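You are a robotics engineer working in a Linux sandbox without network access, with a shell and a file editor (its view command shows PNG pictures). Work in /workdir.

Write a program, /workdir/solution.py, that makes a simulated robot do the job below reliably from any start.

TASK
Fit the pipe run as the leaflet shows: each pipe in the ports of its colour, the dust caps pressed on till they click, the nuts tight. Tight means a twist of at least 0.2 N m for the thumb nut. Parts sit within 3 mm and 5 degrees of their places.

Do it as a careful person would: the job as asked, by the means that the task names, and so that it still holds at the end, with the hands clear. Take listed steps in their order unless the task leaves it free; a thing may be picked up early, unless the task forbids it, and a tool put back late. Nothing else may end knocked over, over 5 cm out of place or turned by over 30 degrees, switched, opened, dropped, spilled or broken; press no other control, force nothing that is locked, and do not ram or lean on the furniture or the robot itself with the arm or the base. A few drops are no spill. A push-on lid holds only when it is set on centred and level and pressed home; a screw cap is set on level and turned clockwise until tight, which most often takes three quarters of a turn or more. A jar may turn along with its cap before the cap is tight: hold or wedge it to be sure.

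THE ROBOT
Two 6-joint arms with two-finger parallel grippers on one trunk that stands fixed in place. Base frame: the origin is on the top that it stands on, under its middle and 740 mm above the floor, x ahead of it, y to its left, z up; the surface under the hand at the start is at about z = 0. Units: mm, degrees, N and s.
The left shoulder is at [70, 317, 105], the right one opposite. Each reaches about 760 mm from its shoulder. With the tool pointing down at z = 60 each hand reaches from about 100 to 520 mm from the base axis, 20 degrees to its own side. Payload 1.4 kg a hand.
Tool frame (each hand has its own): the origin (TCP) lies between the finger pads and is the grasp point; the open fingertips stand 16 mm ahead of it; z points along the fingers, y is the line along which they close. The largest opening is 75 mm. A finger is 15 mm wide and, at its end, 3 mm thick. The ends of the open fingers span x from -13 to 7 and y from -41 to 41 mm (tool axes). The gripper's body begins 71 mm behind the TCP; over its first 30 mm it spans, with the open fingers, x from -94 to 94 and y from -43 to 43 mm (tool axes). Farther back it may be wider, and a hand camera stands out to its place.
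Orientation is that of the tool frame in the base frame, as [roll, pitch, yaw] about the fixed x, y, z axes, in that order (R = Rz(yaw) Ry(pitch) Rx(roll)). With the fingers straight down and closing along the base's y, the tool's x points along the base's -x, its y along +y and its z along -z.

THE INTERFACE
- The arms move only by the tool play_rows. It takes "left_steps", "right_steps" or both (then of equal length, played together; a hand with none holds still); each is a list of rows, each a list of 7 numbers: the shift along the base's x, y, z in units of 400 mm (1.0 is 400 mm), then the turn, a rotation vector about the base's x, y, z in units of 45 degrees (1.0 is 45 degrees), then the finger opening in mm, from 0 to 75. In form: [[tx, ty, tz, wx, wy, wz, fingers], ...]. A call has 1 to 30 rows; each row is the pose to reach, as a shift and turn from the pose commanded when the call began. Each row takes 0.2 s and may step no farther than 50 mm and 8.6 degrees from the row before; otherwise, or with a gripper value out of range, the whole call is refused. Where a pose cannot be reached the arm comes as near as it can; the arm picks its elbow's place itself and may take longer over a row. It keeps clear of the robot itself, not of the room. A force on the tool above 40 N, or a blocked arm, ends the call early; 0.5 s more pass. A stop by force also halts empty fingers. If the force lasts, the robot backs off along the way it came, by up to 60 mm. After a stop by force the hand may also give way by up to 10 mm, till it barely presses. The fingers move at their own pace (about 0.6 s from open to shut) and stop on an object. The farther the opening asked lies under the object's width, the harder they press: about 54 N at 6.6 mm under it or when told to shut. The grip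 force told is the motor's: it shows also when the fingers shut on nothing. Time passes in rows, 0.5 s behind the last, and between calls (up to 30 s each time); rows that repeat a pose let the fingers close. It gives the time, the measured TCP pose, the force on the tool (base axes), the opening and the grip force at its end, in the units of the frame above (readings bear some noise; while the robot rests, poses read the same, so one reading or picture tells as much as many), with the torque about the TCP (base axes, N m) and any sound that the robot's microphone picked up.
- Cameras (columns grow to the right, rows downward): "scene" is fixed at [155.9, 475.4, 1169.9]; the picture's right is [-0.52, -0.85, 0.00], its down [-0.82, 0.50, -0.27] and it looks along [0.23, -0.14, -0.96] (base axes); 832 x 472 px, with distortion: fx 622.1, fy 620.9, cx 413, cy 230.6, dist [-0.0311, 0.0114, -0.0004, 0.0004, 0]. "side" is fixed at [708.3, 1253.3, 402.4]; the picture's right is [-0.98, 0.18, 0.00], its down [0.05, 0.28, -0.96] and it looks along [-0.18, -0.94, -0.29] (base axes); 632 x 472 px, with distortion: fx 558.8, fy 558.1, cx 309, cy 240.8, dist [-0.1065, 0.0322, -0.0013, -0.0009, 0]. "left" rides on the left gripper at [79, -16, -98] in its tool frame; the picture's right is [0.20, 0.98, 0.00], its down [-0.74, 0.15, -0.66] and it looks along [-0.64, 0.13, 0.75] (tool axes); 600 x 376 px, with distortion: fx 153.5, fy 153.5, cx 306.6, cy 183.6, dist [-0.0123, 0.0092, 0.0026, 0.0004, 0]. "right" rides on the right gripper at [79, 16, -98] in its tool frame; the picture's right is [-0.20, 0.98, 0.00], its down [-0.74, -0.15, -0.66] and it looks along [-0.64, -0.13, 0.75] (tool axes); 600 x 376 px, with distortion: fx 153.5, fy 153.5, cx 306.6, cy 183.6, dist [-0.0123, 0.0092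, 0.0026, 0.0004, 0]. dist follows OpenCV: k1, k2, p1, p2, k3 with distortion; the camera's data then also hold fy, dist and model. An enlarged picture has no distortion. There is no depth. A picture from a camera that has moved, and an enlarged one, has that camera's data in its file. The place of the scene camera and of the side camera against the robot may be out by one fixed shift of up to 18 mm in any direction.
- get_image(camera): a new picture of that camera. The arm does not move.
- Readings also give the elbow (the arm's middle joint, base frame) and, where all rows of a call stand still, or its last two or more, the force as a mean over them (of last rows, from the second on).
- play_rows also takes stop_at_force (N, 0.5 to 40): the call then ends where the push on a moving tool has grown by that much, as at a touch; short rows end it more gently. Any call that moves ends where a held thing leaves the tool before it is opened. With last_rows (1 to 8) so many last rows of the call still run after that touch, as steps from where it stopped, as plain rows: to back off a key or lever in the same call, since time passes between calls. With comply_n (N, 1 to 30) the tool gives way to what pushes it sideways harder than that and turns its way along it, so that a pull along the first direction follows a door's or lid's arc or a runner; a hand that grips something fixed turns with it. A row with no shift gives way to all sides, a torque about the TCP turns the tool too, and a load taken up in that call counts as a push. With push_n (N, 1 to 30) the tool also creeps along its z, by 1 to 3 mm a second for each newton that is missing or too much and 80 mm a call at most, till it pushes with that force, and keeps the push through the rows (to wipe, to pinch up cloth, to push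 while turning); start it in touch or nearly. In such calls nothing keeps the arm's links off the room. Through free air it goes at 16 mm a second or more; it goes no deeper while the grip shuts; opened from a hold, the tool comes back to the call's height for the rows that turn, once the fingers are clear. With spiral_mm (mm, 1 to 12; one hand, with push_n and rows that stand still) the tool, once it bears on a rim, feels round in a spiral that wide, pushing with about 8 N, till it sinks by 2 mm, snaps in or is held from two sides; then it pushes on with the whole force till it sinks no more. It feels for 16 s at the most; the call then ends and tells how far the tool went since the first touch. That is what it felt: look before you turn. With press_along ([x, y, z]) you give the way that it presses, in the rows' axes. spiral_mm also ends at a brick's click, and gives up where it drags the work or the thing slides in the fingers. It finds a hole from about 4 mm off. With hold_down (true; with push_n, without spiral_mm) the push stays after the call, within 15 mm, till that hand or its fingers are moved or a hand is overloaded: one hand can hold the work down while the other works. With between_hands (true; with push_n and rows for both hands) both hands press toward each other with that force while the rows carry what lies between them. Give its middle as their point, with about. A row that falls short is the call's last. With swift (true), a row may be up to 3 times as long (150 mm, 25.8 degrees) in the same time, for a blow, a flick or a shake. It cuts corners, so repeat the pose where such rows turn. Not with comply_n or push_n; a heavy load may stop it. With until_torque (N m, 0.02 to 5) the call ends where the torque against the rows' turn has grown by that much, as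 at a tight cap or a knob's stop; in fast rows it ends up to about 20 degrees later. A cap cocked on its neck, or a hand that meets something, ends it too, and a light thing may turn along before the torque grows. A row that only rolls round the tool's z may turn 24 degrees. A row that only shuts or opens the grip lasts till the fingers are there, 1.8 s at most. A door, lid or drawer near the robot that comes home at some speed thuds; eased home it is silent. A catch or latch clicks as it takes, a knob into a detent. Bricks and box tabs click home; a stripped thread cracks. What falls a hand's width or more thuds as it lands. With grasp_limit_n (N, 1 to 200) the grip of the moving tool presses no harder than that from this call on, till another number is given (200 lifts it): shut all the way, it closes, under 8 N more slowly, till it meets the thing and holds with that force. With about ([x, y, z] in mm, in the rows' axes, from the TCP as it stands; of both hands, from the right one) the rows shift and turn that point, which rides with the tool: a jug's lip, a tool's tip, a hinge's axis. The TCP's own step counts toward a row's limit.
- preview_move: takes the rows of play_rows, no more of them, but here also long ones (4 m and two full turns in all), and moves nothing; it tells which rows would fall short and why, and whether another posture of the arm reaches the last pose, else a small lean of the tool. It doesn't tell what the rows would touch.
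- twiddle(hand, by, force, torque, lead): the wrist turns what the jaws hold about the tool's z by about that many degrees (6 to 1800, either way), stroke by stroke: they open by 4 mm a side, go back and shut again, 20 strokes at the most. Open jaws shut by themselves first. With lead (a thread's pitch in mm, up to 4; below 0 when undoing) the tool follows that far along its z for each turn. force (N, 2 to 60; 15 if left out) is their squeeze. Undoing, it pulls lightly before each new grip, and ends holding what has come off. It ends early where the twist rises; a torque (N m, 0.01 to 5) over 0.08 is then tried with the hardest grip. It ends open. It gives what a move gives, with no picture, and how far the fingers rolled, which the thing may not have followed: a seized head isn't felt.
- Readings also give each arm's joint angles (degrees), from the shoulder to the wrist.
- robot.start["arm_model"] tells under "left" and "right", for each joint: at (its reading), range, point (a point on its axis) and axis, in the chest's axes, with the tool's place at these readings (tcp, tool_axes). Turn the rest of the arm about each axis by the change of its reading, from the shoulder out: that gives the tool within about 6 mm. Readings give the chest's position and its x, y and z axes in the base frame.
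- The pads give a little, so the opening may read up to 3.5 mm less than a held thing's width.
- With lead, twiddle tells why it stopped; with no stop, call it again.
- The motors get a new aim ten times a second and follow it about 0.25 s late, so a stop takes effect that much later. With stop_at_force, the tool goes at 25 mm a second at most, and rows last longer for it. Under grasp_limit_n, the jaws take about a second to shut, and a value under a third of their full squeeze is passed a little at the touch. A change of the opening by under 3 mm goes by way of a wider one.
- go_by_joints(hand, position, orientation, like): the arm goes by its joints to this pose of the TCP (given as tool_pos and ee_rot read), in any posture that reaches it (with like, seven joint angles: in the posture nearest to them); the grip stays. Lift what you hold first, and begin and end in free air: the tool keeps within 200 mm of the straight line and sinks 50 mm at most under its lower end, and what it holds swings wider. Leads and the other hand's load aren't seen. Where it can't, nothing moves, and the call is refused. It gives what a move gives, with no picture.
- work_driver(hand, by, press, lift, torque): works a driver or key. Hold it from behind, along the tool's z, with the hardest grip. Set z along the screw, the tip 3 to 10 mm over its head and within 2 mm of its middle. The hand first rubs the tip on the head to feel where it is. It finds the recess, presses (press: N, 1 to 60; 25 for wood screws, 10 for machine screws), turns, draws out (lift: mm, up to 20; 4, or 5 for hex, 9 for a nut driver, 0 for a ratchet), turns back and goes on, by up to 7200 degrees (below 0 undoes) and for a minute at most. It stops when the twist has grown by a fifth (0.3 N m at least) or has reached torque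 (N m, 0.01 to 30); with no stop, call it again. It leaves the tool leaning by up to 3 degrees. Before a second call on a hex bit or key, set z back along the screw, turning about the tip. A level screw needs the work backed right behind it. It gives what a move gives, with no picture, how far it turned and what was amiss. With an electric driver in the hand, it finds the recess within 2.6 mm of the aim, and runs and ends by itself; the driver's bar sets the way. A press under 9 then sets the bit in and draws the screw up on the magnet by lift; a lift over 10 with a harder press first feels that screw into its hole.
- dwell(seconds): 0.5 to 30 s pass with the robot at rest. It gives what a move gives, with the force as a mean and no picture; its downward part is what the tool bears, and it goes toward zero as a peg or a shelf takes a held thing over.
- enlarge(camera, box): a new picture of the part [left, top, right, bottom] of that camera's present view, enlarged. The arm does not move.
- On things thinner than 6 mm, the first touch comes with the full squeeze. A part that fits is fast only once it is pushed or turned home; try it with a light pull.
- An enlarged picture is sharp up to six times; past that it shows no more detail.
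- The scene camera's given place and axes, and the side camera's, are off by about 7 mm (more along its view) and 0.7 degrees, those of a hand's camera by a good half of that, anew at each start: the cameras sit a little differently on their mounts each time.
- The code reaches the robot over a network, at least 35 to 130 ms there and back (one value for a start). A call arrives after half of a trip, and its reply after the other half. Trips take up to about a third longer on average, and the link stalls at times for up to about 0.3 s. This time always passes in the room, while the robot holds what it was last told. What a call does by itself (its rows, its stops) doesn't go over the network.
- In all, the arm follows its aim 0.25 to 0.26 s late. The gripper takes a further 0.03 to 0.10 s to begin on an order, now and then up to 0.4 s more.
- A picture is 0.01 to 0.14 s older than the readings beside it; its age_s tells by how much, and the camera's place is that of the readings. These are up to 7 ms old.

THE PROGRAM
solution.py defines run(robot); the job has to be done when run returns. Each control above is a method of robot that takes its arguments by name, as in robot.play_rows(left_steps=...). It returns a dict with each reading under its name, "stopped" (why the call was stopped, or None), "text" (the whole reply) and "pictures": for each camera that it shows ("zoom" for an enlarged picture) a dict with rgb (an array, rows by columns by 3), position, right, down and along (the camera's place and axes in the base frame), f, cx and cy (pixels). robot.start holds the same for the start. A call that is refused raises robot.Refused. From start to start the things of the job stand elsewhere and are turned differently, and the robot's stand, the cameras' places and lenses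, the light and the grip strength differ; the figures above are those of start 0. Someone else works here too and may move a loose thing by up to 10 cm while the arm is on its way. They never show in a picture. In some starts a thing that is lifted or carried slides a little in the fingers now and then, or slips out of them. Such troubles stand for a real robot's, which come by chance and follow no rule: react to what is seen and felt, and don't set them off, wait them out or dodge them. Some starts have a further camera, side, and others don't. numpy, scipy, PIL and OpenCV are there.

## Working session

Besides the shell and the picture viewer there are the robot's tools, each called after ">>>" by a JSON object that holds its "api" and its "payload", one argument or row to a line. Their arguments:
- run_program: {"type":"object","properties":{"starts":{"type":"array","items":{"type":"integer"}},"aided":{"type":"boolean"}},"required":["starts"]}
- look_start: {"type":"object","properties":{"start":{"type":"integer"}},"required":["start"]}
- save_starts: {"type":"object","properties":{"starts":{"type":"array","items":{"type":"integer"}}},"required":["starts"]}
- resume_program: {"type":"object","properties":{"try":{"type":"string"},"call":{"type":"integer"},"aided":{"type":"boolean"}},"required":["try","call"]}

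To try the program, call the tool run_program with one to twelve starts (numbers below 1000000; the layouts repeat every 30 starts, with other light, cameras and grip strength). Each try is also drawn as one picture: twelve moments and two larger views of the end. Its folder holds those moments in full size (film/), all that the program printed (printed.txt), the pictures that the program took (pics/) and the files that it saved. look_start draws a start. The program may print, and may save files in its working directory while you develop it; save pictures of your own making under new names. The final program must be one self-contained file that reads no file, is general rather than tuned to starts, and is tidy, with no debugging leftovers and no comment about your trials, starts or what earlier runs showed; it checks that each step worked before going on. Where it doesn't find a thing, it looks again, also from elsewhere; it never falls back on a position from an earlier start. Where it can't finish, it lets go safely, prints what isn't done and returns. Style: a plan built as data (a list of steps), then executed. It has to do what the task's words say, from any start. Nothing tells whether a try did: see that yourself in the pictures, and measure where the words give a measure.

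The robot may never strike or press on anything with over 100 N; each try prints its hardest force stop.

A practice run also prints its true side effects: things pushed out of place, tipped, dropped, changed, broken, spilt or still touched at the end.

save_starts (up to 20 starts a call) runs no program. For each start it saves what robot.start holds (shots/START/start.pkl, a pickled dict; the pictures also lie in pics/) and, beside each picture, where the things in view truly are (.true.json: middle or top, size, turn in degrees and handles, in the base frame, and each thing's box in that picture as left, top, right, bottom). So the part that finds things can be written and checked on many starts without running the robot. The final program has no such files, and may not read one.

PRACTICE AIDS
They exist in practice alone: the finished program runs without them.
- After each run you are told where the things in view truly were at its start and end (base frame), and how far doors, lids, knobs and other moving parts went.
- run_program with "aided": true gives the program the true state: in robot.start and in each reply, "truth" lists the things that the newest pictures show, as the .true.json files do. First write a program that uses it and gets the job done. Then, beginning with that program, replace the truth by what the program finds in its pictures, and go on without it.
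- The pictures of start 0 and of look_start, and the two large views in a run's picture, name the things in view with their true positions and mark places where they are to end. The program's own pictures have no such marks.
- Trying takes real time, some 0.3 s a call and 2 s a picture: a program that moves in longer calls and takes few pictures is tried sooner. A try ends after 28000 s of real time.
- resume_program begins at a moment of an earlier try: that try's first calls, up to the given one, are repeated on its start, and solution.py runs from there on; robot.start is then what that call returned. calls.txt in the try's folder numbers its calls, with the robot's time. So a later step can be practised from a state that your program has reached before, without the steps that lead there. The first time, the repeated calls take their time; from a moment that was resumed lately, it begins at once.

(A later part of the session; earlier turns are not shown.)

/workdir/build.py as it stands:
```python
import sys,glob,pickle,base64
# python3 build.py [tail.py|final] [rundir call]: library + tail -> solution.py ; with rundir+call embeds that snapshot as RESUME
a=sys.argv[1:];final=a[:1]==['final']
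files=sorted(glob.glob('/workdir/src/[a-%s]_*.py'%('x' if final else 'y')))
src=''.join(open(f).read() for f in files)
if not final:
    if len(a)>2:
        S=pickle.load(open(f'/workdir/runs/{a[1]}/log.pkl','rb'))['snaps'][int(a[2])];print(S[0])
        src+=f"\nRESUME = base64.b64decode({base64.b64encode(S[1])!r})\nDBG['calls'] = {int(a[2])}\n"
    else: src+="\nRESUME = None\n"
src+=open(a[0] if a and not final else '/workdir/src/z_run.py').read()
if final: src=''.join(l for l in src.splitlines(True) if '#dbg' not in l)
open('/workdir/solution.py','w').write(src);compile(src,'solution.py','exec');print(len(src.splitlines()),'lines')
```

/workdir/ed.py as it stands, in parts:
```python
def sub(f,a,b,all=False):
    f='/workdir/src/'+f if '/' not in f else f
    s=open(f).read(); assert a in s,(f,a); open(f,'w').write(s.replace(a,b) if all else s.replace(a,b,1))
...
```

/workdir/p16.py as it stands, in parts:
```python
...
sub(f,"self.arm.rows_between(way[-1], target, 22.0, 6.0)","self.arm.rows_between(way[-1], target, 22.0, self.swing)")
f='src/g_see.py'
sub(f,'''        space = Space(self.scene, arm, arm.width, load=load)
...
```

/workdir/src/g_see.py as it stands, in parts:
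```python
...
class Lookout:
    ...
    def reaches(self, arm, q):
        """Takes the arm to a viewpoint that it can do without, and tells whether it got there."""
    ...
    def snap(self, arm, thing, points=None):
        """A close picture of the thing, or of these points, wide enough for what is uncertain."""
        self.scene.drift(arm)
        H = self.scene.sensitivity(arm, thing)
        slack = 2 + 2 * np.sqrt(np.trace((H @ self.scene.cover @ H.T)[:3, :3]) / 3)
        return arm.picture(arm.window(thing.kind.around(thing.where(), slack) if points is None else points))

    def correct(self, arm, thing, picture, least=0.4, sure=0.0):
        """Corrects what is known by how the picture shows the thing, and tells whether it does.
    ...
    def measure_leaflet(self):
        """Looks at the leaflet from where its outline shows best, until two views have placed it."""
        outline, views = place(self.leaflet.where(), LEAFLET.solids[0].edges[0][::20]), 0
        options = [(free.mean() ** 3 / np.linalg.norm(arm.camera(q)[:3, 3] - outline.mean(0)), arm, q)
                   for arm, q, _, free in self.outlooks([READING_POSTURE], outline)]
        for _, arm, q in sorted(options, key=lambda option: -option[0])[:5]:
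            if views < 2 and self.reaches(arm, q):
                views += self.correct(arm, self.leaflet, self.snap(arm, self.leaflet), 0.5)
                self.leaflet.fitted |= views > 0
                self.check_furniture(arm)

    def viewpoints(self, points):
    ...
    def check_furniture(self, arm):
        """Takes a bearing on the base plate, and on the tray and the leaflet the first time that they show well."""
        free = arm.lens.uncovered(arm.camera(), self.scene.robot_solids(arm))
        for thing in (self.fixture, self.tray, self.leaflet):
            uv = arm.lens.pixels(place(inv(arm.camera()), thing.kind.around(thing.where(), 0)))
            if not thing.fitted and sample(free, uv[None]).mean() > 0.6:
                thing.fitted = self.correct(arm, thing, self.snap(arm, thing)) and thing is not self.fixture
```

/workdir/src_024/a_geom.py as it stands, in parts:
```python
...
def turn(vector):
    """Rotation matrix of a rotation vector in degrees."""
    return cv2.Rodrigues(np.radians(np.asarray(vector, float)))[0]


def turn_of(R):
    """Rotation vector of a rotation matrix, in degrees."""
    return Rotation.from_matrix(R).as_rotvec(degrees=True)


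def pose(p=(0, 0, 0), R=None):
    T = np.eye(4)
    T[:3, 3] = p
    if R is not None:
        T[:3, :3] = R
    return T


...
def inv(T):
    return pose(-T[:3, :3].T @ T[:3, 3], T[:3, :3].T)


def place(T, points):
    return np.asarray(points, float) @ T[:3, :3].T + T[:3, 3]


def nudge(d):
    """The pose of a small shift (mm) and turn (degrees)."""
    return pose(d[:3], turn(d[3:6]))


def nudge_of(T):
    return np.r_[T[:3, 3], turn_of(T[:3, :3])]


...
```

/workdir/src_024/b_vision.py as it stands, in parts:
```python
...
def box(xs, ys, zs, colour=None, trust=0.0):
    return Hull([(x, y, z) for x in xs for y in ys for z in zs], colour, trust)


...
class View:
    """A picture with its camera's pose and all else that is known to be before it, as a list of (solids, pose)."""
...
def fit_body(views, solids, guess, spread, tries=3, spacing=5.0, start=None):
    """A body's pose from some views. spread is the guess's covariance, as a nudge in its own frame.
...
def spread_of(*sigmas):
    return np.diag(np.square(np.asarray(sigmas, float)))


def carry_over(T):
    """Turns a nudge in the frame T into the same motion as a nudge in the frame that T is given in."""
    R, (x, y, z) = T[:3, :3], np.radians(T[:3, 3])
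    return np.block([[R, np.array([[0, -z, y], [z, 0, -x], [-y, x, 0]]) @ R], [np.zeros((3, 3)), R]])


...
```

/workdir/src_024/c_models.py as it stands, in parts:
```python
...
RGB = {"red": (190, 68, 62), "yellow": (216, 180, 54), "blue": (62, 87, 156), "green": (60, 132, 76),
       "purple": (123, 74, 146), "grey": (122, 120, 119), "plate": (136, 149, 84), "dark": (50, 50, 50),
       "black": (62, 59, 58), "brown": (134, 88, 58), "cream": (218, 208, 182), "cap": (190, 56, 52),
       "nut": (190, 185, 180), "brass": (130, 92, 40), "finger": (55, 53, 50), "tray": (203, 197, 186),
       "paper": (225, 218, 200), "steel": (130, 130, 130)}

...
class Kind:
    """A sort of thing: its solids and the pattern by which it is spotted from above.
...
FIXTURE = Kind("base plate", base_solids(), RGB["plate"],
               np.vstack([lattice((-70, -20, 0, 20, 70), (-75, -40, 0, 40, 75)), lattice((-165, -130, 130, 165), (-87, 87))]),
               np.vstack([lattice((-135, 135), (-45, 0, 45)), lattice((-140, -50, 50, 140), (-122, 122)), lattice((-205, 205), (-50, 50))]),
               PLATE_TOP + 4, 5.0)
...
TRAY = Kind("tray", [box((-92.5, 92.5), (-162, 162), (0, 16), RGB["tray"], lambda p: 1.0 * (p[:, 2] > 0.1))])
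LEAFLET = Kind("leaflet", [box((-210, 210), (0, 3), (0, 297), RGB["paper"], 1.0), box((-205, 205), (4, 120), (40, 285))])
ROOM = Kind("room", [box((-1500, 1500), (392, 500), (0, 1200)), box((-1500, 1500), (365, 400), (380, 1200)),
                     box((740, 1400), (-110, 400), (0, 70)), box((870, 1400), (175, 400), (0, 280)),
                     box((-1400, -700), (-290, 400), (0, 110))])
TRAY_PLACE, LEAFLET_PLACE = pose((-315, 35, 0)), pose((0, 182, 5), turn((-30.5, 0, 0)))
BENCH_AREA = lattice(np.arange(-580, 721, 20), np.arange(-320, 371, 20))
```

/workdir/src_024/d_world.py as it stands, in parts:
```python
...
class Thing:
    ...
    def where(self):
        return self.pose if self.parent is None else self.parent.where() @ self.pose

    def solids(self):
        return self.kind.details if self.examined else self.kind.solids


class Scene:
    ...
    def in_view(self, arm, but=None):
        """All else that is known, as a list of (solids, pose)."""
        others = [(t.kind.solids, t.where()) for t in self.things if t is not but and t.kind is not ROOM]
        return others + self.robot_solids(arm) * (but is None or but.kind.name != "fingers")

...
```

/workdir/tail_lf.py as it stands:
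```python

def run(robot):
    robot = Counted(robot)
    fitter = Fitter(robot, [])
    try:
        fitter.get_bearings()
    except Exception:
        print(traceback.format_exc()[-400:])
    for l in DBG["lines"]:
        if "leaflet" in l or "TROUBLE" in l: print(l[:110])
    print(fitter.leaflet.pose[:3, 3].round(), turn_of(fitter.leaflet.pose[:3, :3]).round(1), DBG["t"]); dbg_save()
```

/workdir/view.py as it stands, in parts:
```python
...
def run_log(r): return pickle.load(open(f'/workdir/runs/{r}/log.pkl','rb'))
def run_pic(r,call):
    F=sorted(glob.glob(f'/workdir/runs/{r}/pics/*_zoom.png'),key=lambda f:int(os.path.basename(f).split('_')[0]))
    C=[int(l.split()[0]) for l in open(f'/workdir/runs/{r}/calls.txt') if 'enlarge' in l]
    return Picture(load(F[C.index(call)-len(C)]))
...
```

View /workdir/v/a.png

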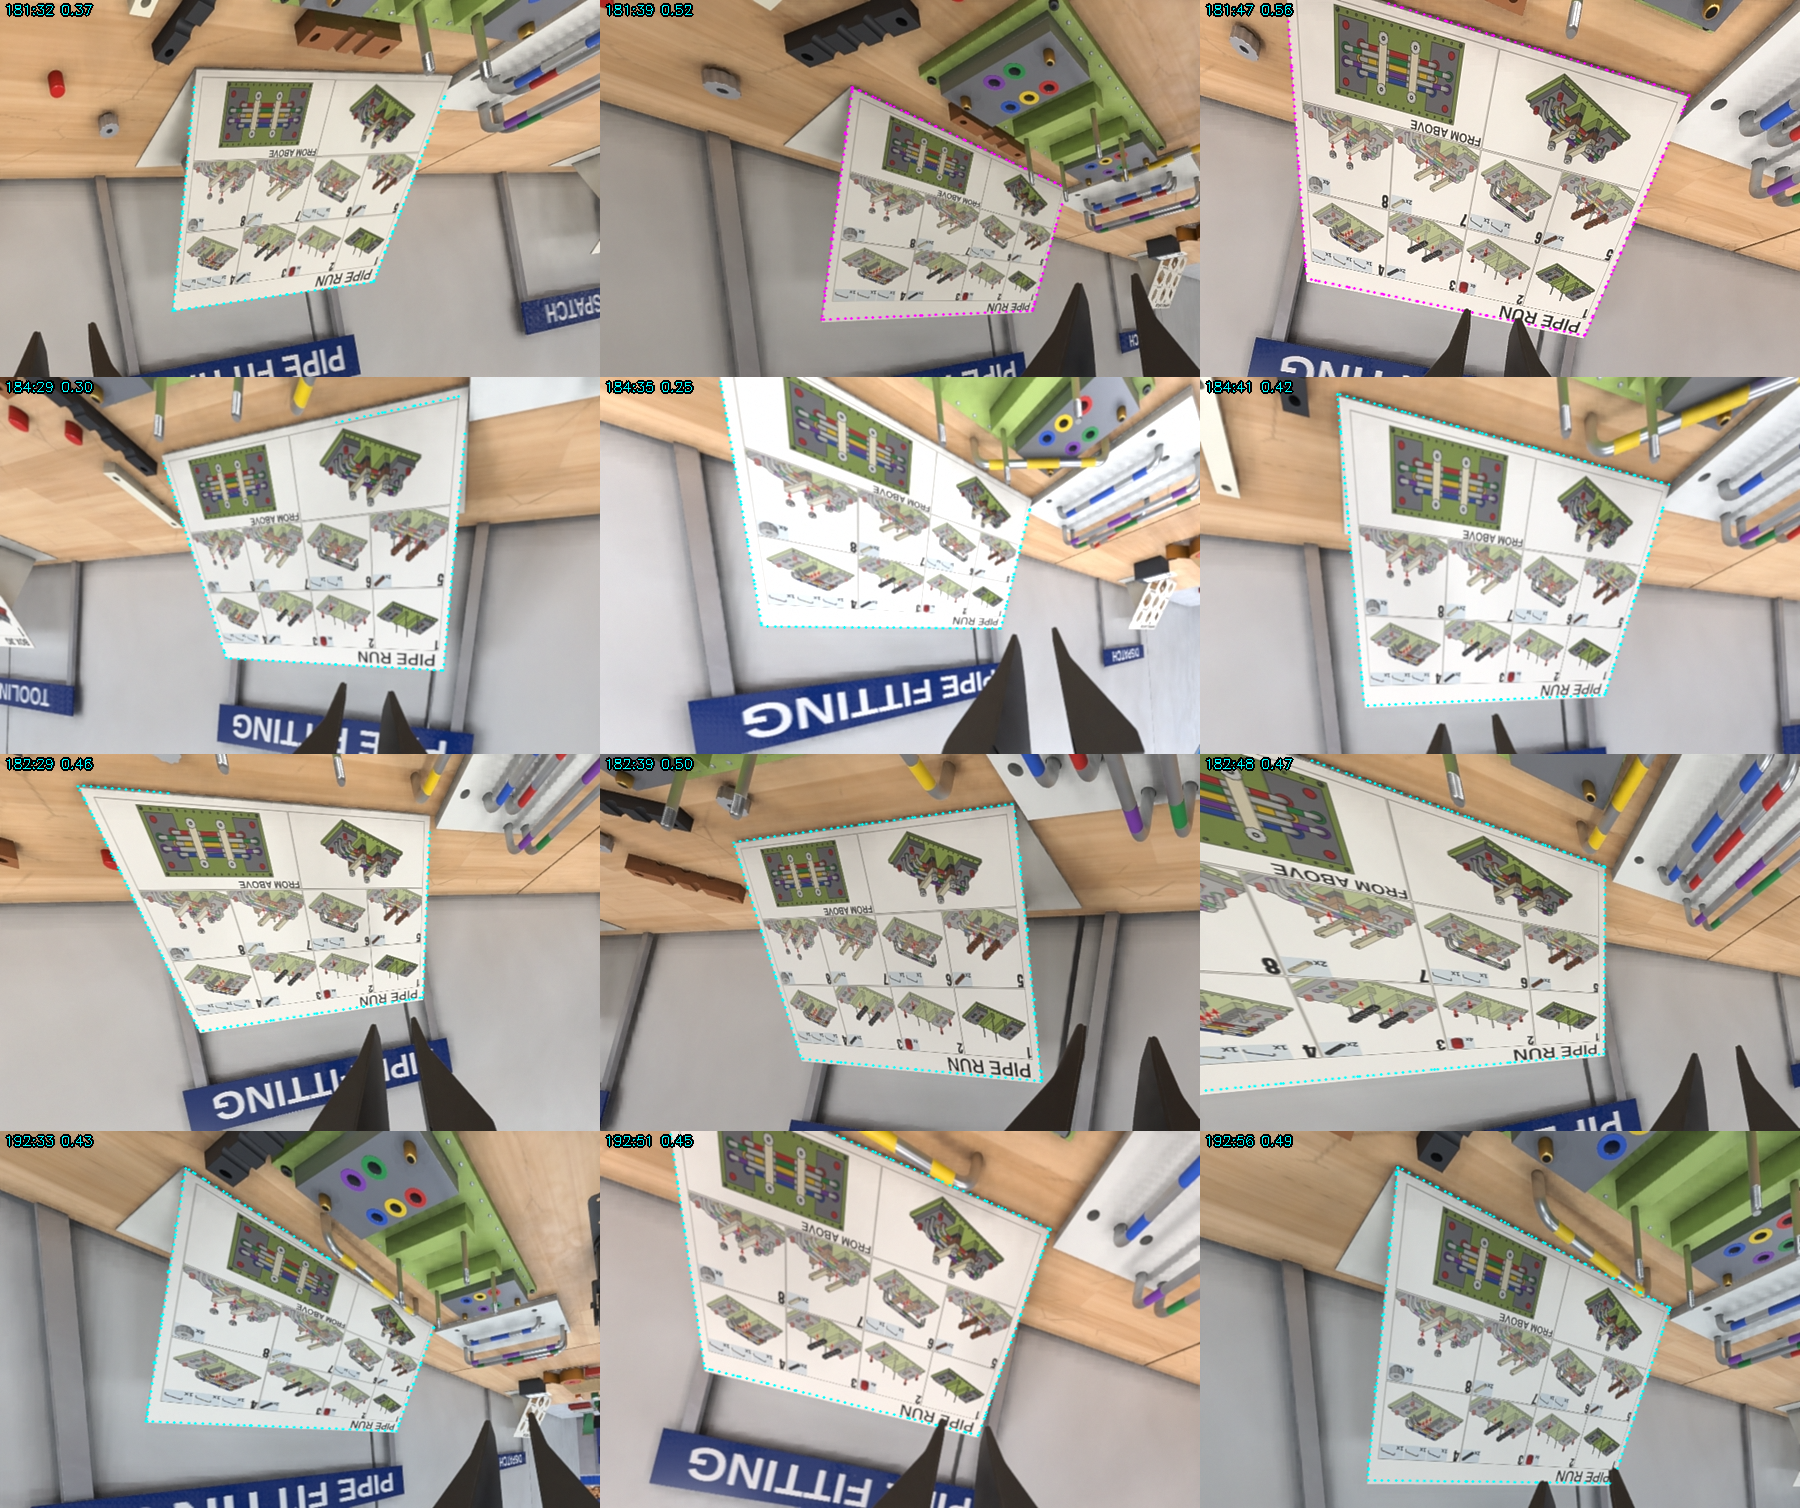

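```bash
cd /workdir; cat > t76.py <<'E'
from view import *
import glob
leaning = carry_over(inv(pose(R=LEAFLET_PLACE[:3, :3])))
S=leaning @ spread_of(28, 16, 8, 1.5, 1.5, 4) @ leaning.T
for d in sorted(glob.glob('runs/025_start*')):
    r=d[5:];out=[]
    for n in run_log(r)['notes']:
        if n['kind']=='leaflet':
            p=run_pic(r,n['pics'][0]);G=n['pose']@inv(LEAFLET_PLACE)
            wall=[box((-1500,1500),(392,500),(0,1200),(190,188,186))]
            rng=np.random.default_rng(n['call']);g=n['pose']@nudge(np.linalg.cholesky(S)@rng.normal(size=6)*0.8)
            f=fit_body([View(p,n['camera'],[(wall,G),(FIXTURE.solids,G),(TRAY.solids,G@TRAY_PLACE)])],LEAFLET.solids,g,S)
            c=np.array([(x,0,z) for x in(-210,210) for z in (0,297)])
            out.append(f"{n['support']:.2f}>{f.support:.2f}/{np.linalg.norm(place(f.pose,c)-place(n['pose'],c),axis=1).max():.0f}")
    print(r[9:],' '.join(out))
E
python3 t76.py
```

```text
180 0.53>0.70/3 0.54>0.70/2
181 0.37>0.74/1 0.37>0.74/2 0.31>0.72/4 0.52>0.72/10 0.56>0.69/11 0.56>0.53/33
182 0.46>0.71/9 0.45>0.68/8 0.48>0.74/9 0.50>0.73/8 0.51>0.64/9 0.47>0.86/10
184 0.30>0.49/7 0.30>0.67/14 0.25>0.69/2 0.44>0.72/9 0.42>0.67/7 0.35>0.62/7 0.21>0.62/10
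188 0.57>0.79/3 0.57>0.70/4
191 0.58>0.73/8 0.48>0.71/6 0.47>0.68/5 0.45>0.73/10 0.45>0.67/9
192 0.43>0.68/5 0.43>0.65/10 0.48>0.64/11 0.47>0.67/10 0.45>0.62/10 0.49>0.65/10
194 0.44>0.72/3 0.49>0.72/13 0.54>0.74/10 0.49>0.66/12 0.57>0.77/11
```

```bash
cd /workdir; cat > t77.py <<'E'
from view import *
import glob
leaning = carry_over(inv(pose(R=LEAFLET_PLACE[:3, :3])))
S=leaning @ spread_of(8, 8, 8, 1.5, 1.5, 2) @ leaning.T
wall=[box((-1500,1500),(392,500),(0,1200),(190,188,186))]
D=[]
for d in sorted(glob.glob('runs/025_start*')):
    r=d[5:]
    D+=[(n,run_pic(r,n['pics'][0])) for n in run_log(r)['notes'] if n['kind']=='leaflet'][-2:]
for H in (297,302,307,312):
    sol=[box((-210, 210), (0, 3), (0, H), RGB["paper"], 1.0),LEAFLET.solids[1]];R=[]
    for n,p in D:
        G=n['pose']@inv(LEAFLET_PLACE)
        f=fit_body([View(p,n['camera'],[(wall,G),(FIXTURE.solids,G),(TRAY.solids,G@TRAY_PLACE)])],sol,n['pose'],S)
        R.append([f.support,*nudge_of(inv(n['pose'])@f.pose)])
    print(H,np.median(R,0).round(3),np.mean(R,0)[0])
E
python3 t77.py
```

```text
297 [ 0.67  0.18 -1.71  0.67  0.26 -0.03 -0.09] 0.6944437839659309
302 [ 0.82 -0.2   0.36 -0.12  0.05  0.02  0.06] 0.7999581868236385
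307 [ 0.68 -0.56  2.15 -1.2   0.03 -0.03  0.44] 0.6899801617389054
312 [ 0.67 -0.12  0.79 -2.32  0.04  0.01  0.1 ] 0.6941034159979288
```

```bash
cd /workdir; cat > t78.py <<'E'
from view import *
import glob
leaning = carry_over(inv(pose(R=LEAFLET_PLACE[:3, :3])))
S=leaning @ spread_of(10, 10, 10, 2, 2, 2) @ leaning.T
wall=[box((-1500,1500),(392,500),(0,1200),(190,188,186))]
sol=[box((-210, 210), (0, 3), (0, 302), RGB["paper"], 1.0),LEAFLET.solids[1]]
for d in sorted(glob.glob('runs/025_start*')):
    r=d[5:];N=run_log(r)['notes']
    for n,m in zip(N,N[1:]):
        if n['kind']=='leaflet' and m['kind']=='base plate' and m['call']==n['call']+1 and m['seen']:
            G=n['pose']@inv(LEAFLET_PLACE);p=run_pic(r,n['pics'][0])
            f=fit_body([View(p,n['camera'],[(wall,G),(FIXTURE.solids,G),(TRAY.solids,G@TRAY_PLACE)])],sol,n['pose'],S)
            g=fit_body([View(run_pic(r,m['pics'][0]),m['camera'],[])],FIXTURE.solids,m['pose'],spread_of(5,5,5,1.5,1.5,1.5),start=m['pose'])
            T=inv(g.pose)@m['camera']@inv(n['camera'])@f.pose
            print(r[9:],n['h'],f'{f.support:.2f} {g.support:.2f}',T[:3,3].round(1),turn_of(T[:3,:3]).round(1))
E
python3 t78.py
```

```text
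181 right 0.72 0.63 [ -7.2 169.    4.4] [-30.   -0.9   4.1]
182 left 0.76 0.67 [  1.5 188.    4.1] [-29.7  -0.1  -0.2]
182 left 0.76 0.69 [ -1.7 186.3   5.7] [-30.    0.1   0. ]
184 right 0.69 0.66 [ -9.6 169.5   6.4] [-29.8   0.3  -0.1]
191 right 0.71 0.59 [ -7.4 175.2   5.4] [-29.4   0.3  -1.2]
192 right 0.67 0.71 [  0.1 186.8   5. ] [-29.6   0.1   0. ]
192 right 0.71 0.72 [  0.9 186.3   5.5] [-29.8  -0.   -0.1]
194 left 0.75 0.65 [ -9.4 192.3   6.3] [-29.9   0.2  -0.3]
```

```bash
cd /workdir; cat > p17.py <<'E'
from ed import sub
f='src/c_models.py'
sub(f,'''"paper": (225, 218, 200), "steel": (130, 130, 130)}''','''"paper": (225, 218, 200), "steel": (130, 130, 130), "wall": (190, 188, 186)}''')
sub(f,'(0, 3), (0, 297), RGB["paper"]','(0, 3), (0, 302), RGB["paper"]')
sub(f,'(4, 120), (40, 285))])','(4, 120), (40, 290))])')
sub(f,'''ROOM = Kind("room", [box((-1500, 1500), (392, 500), (0, 1200)), box''','''WALL = box((-1500, 1500), (392, 500), (0, 1200), RGB["wall"])
ROOM = Kind("room", [WALL, box''')
sub(f,'''box((-1500, 1500), (365, 400), (380, 1200)),
                     box((740, 1400), (-110, 400), (0, 70)), box((870, 1400), (175, 400), (0, 280)),
                     box((-1400, -700), (-290, 400), (0, 110))])''','''box((-1500, 1500), (365, 400), (380, 1200)), box((740, 1400), (-110, 400), (0, 70)),
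                     box((870, 1400), (175, 400), (0, 280)), box((-1400, -700), (-290, 400), (0, 110))])''')
sub(f,'turn((-30.5, 0, 0))','turn((-30, 0, 0))')
f='src/d_world.py'
sub(f,'''        """All else that is known, as a list of (solids, pose)."""
        others = [(t.kind.solids, t.where()) for t in self.things if t is not but and t.kind is not ROOM]
''','''        """All else that is known, as a list of (solids, pose). Only the leaflet is seen against the wall."""
        others = [(t.kind.solids, t.where()) for t in self.things if t is not but and t.kind is not ROOM]
        others += [([WALL], but.parent.where())] if but and but.kind is LEAFLET else []
''')
f='src/g_see.py'
sub(f,'''self.snap(arm, self.leaflet), 0.5)
                self.leaflet.fitted |= views > 0
''','''self.snap(arm, self.leaflet), 0.58)
                self.leaflet.fitted = views > 0
''')
sub(f,'''and on the tray and the leaflet the first time that they show well."""''','''and on the tray the first time that it shows well."""''')
sub(f,"for thing in (self.fixture, self.tray, self.leaflet):","for thing in (self.fixture, self.tray):")
sub(f,'''            if views < 2 and self.reaches(arm, q):
                views += self.correct(arm, self.leaflet, self.snap(arm, self.leaflet), 0.58)
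                self.leaflet.fitted = views > 0
                self.check_furniture(arm)
''','''            if views < 2 and self.reaches(arm, q):
                self.check_furniture(arm)
                views += self.correct(arm, self.leaflet, self.snap(arm, self.leaflet), 0.58)
        self.leaflet.fitted = views > 0
''')
E
python3 p17.py && python3 build.py tail_lf.py; tail -qn1 runs/024_start*/printed.txt; ls -ld --time-style=+%H:%M runs/024_start*/log.pkl | awk '{print $6}' | sort | tr '\n' ' '
```

```text
2785 lines
19 2179.6 269 3110 1
16 1591.8 270 2234 4
19 2136.2 250 2841 0
19 2431.2 334 3218 0
19 3304.3 443 4552 5
19 3474.6 490 4734 6
19 2188.1 270 2919 0
19 2173.5 262 2952 1
19 2305.2 292 3176 2
18 3167.6 423 4175 6
19 2038.6 242 2798 0
19 2215.8 271 3056 1
12:14 12:23 12:25 12:26 12:26 12:28 12:28 12:30 12:31 12:47 12:52 12:56 
```

>>> {"api": "run_program", "payload": {
  "starts": [184,181,192,197],
  "aided": true
}}

```text
start 184: the program ran to its end; ended at 60 s after 36 calls; force stops 0; side effects: none; picture: runs/026_start184/film.png
truly, at the start (base frame, mm): red banded pipe middle [400.0, 440.0, 23.0], turned -157.0 degrees; yellow banded pipe middle [366.0, 108.0, 25.0], turned -49.0 degrees; blue banded pipe middle [342.0, 258.0, 27.0], turned 0.0 degrees; green banded pipe middle [342.0, 369.0, 39.0], turned 0.0 degrees; purple banded pipe middle [342.0, 332.0, 39.0], turned 0.0 degrees; black clamp block middle [230.0, -251.0, 9.0], turned -86.0 degrees; black clamp block middle [421.0, -255.0, 9.0], turned -92.0 degrees; brown clamp block middle [291.0, -303.0, 12.0], turned -87.0 degrees; brown clamp block middle [260.0, -544.0, 12.0], turned 100.0 degrees; cream clamp block middle [256.0, -360.0, 8.0],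 turned -83.0 degrees; cream clamp block middle [539.0, -336.0, 8.0], turned -98.0 degrees; thumb nut middle [169.0, 21.0, 10.0], turned -19.0 degrees; thumb nut middle [17.0, -194.0, 10.0], turned 24.0 degrees; thumb nut middle [310.0, -437.0, 10.0], turned 13.0 degrees; thumb nut middle [81.0, -426.0, 10.0], turned -161.0 degrees; dust cap middle [419.0, -307.0, 9.0], turned 57.0 degrees
truly, at the end (base frame, mm): red banded pipe middle [400.0, 440.0, 23.0], turned -157.0 degrees; yellow banded pipe middle [366.0, 108.0, 25.0], turned -49.0 degrees; blue banded pipe middle [342.0, 258.0, 27.0], turned 0.0 degrees; green banded pipe middle [342.0, 369.0, 39.0], turned 0.0 degrees; purple banded pipe middle [342.0, 332.0, 39.0], turned 0.0 degrees; black clamp block middle [230.0, -251.0, 9.0], turned -86.0 degrees; black clamp block middle [421.0, -255.0, 9.0], turned -92.0 degrees; brown clamp block middle [291.0, -303.0, 12.0], turned -87.0 degrees; brown clamp block middle [260.0, -544.0, 12.0], turned 100.0 degrees; cream clamp block middle [256.0, -360.0, 8.0], turned -83.0 degrees; cream clamp block middle [539.0, -336.0, 8.0], turned -98.0 degrees; thumb nut middle [169.0, 21.0, 10.0], turned -19.0 degrees; thumb nut middle [17.0, -194.0, 10.0], turned 24.0 degrees; thumb nut middle [310.0, -437.0, 10.0], turned 13.0 degrees; thumb nut middle [81.0, -426.0, 10.0], turned -161.0 degrees; dust cap middle [419.0, -307.0, 9.0], turned 57.0 degrees
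[31 47s] correct r leaflet pic [31] ok sup 0.77 n 185 moved [-11.3 -11.7  -7.4   0.    0.3  -0.4] at [479. -16
[36 60s] correct l leaflet pic [36] ok sup 0.70 n 117 moved [-10.3   0.5 -12.7  -0.8   1.    0.3] at [473.  -5
[-11. 168.   5.] [-29.9   0.1  -0.5] 59.8

start 181: the program ran to its end; ended at 58 s after 37 calls; force stops 0; side effects: none; picture: runs/026_start181/film.png
truly, at the start (base frame, mm): red banded pipe middle [342.0, 595.0, 27.0], turned 0.0 degrees; yellow banded pipe middle [226.0, 455.0, 23.0], turned 6.0 degrees; blue banded pipe middle [342.0, 558.0, 27.0], turned 0.0 degrees; green banded pipe middle [342.0, 669.0, 39.0], turned 0.0 degrees; purple banded pipe middle [342.0, 632.0, 39.0], turned 0.0 degrees; black clamp block middle [242.0, 0.0, 9.0], turned 178.0 degrees; black clamp block middle [401.0, 31.0, 9.0], turned -103.0 degrees; brown clamp block middle [135.0, -180.0, 12.0], turned -87.0 degrees; brown clamp block middle [419.0, 230.0, 12.0], turned 179.0 degrees; cream clamp block middle [84.0, 159.0, 8.0], turned -129.0 degrees; cream clamp block middle [358.0, -29.0, 8.0], turned -92.0 degrees; thumb nut middle [65.0, -57.0, 10.0], turned 111.0 degrees; thumb nut middle [391.0, -223.0, 10.0], turned -130.0 degrees; thumb nut middle [395.0, -96.0, 10.0], turned 103.0 degrees; thumb nut middle [569.0, -7.0, 10.0], turned 68.0 degrees; dust cap middle [514.0, -92.0, 9.0], turned 143.0 degrees
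truly, at the end (base frame, mm): red banded pipe middle [342.0, 595.0, 27.0], turned 0.0 degrees; yellow banded pipe middle [226.0, 455.0, 23.0], turned 6.0 degrees; blue banded pipe middle [342.0, 558.0, 27.0], turned 0.0 degrees; green banded pipe middle [342.0, 669.0, 39.0], turned 0.0 degrees; purple banded pipe middle [342.0, 632.0, 39.0], turned 0.0 degrees; black clamp block middle [242.0, 0.0, 9.0], turned 178.0 degrees; black clamp block middle [401.0, 31.0, 9.0], turned -103.0 degrees; brown clamp block middle [135.0, -180.0, 12.0], turned -87.0 degrees; brown clamp block middle [419.0, 230.0, 12.0], turned 179.0 degrees; cream clamp block middle [84.0, 159.0, 8.0], turned -129.0 degrees; cream clamp block middle [358.0, -29.0, 8.0], turned -92.0 degrees; thumb nut middle [65.0, -57.0, 10.0], turned 111.0 degrees; thumb nut middle [391.0, -223.0, 10.0], turned -130.0 degrees; thumb nut middle [395.0, -96.0, 10.0], turned 103.0 degrees; thumb nut middle [569.0, -7.0, 10.0], turned 68.0 degrees; dust cap middle [514.0, -92.0, 9.0], turned 143.0 degrees
[32 53s] correct r leaflet pic [32] ok sup 0.72 n 109 moved [  3.  -12.2 -29.5  -1.3  -2.9   2.8] at [451. 279
[37 57s] correct r leaflet pic [37] ok sup 0.77 n 186 moved [ 2.4 -2.6 -2.4  0.   0.2 -0.2] at [475. 276.   4.
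[ -5. 164.   4.] [-29.9  -0.9   3.3] 57.2

start 192: the program ran to its end; ended at 71 s after 40 calls; force stops 0; side effects: none; picture: runs/026_start192/film.png
truly, at the start (base frame, mm): red banded pipe middle [333.0, 681.0, 23.0], turned 5.0 degrees; yellow banded pipe middle [442.0, 178.0, 23.0], turned -99.0 degrees; blue banded pipe middle [342.0, 458.0, 27.0], turned 0.0 degrees; green banded pipe middle [342.0, 569.0, 39.0], turned 0.0 degrees; purple banded pipe middle [342.0, 532.0, 39.0], turned 0.0 degrees; black clamp block middle [159.0, -359.0, 9.0], turned -11.0 degrees; black clamp block middle [393.0, -17.0, 9.0], turned -90.0 degrees; brown clamp block middle [274.0, -349.0, 12.0], turned 57.0 degrees; brown clamp block middle [403.0, -91.0, 12.0], turned 93.0 degrees; cream clamp block middle [132.0, 15.0, 8.0], turned -57.0 degrees; cream clamp block middle [396.0, -176.0, 8.0], turned -58.0 degrees; thumb nut middle [280.0, -265.0, 10.0], turned 91.0 degrees; thumb nut middle [565.0, -209.0, 10.0], turned 116.0 degrees; thumb nut middle [531.0, -348.0, 10.0], turned 78.0 degrees; thumb nut middle [171.0, -81.0, 10.0], turned 61.0 degrees; dust cap middle [248.0, -116.0, 9.0], turned 63.0 degrees
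truly, at the end (base frame, mm): red banded pipe middle [333.0, 681.0, 23.0], turned 5.0 degrees; yellow banded pipe middle [442.0, 178.0, 23.0], turned -99.0 degrees; blue banded pipe middle [342.0, 458.0, 27.0], turned 0.0 degrees; green banded pipe middle [342.0, 569.0, 39.0], turned 0.0 degrees; purple banded pipe middle [342.0, 532.0, 39.0], turned 0.0 degrees; black clamp block middle [159.0, -359.0, 9.0], turned -11.0 degrees; black clamp block middle [393.0, -17.0, 9.0], turned -90.0 degrees; brown clamp block middle [274.0, -349.0, 12.0], turned 57.0 degrees; brown clamp block middle [403.0, -91.0, 12.0], turned 93.0 degrees; cream clamp block middle [132.0, 15.0, 8.0], turned -57.0 degrees; cream clamp block middle [396.0, -176.0, 8.0], turned -58.0 degrees; thumb nut middle [280.0, -265.0, 10.0], turned 91.0 degrees; thumb nut middle [565.0, -209.0, 10.0], turned 116.0 degrees; thumb nut middle [531.0, -348.0, 10.0], turned 78.0 degrees; thumb nut middle [171.0, -81.0, 10.0], turned 61.0 degrees; dust cap middle [248.0, -116.0, 9.0], turned 63.0 degrees
[35 57s] correct r leaflet pic [35] ok sup 0.69 n 177 moved [-0.2  3.8  1.5  0.   0.1  0.1] at [499. 168.   4.
[40 71s] correct l leaflet pic [40] ok sup 0.75 n 172 moved [-0.  -3.7 19.3  2.7  3.  -2.1] at [505. 168.  23.
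[  0. 186.   5.] [-30.   0.  -0.] 71.2

start 197: the program ran to its end; ended at 51 s after 32 calls; force stops 0; side effects: none; picture: runs/026_start197/film.png
truly, at the start (base frame, mm): red banded pipe middle [342.0, 395.0, 27.0], turned 0.0 degrees; yellow banded pipe middle [342.0, 321.0, 27.0], turned 0.0 degrees; blue banded pipe middle [342.0, 358.0, 27.0], turned 0.0 degrees; green banded pipe middle [342.0, 469.0, 39.0], turned 0.0 degrees; purple banded pipe middle [342.0, 432.0, 39.0], turned 0.0 degrees; black clamp block middle [217.0, -468.0, 9.0], turned 141.0 degrees; black clamp block middle [419.0, 15.0, 9.0], turned 5.0 degrees; brown clamp block middle [55.0, -150.0, 12.0], turned -162.0 degrees; brown clamp block middle [329.0, -135.0, 12.0], turned 101.0 degrees; cream clamp block middle [393.0, -235.0, 8.0], turned -73.0 degrees; cream clamp block middle [310.0, -353.0, 8.0], turned 92.0 degrees; thumb nut middle [279.0, -233.0, 10.0], turned 11.0 degrees; thumb nut middle [208.0, -135.0, 10.0], turned -154.0 degrees; thumb nut middle [209.0, -379.0, 10.0], turned 95.0 degrees; thumb nut middle [520.0, -350.0, 10.0], turned -30.0 degrees; dust cap middle [150.0, -1.0, 9.0], turned 100.0 degrees
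truly, at the end (base frame, mm): red banded pipe middle [342.0, 395.0, 27.0], turned 0.0 degrees; yellow banded pipe middle [342.0, 321.0, 27.0], turned 0.0 degrees; blue banded pipe middle [342.0, 358.0, 27.0], turned 0.0 degrees; green banded pipe middle [342.0, 469.0, 39.0], turned 0.0 degrees; purple banded pipe middle [342.0, 432.0, 39.0], turned 0.0 degrees; black clamp block middle [217.0, -468.0, 9.0], turned 141.0 degrees; black clamp block middle [419.0, 15.0, 9.0], turned 5.0 degrees; brown clamp block middle [55.0, -150.0, 12.0], turned -162.0 degrees; brown clamp block middle [329.0, -135.0, 12.0], turned 101.0 degrees; cream clamp block middle [393.0, -235.0, 8.0], turned -73.0 degrees; cream clamp block middle [310.0, -353.0, 8.0], turned 92.0 degrees; thumb nut middle [279.0, -233.0, 10.0], turned 11.0 degrees; thumb nut middle [208.0, -135.0, 10.0], turned -154.0 degrees; thumb nut middle [209.0, -379.0, 10.0], turned 95.0 degrees; thumb nut middle [520.0, -350.0, 10.0], turned -30.0 degrees; dust cap middle [150.0, -1.0, 9.0], turned 100.0 degrees
[29 47s] correct l leaflet pic [29] ok sup 0.84 n 188 moved [22.2 -3.4 -6.4 -0.5 -2.   4.5] at [482.  51.   1.
[32 50s] correct l leaflet pic [32] ok sup 0.85 n 225 moved [ 2.2 -2.9 -2.8 -0.1  0.1 -0.1] at [481.  50.   4.
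[ 29. 175.   5.] [-30.1  -1.4   5.1] 50.4
```

```bash
cd /workdir; (python3 t21.py 1 > /tmp/d1.txt 2>&1 &) ; timeout 400 python3 t21.py 3; sleep 20; cat /tmp/d1.txt
```

```text
3 1547.6000000001607 745 48.659780502319336 []
1 1635.400000000171 802 46.706626653671265 []
```

```bash
cd /workdir; python3 build.py; cp -r src src_027; tail -25 solution.py | head -8
```

```text
2810 lines
    ("tighten the thumb nuts", nut_seats(), Handling.screw_on),
]


def run(robot):
    robot = Counted(robot)  #dbg
    todo = [(name, seat, skill) for name, seats, skill in PLAN for seat in seats]
    fitter = Fitter(robot, [seat.kind for _, seat, _ in todo])
```

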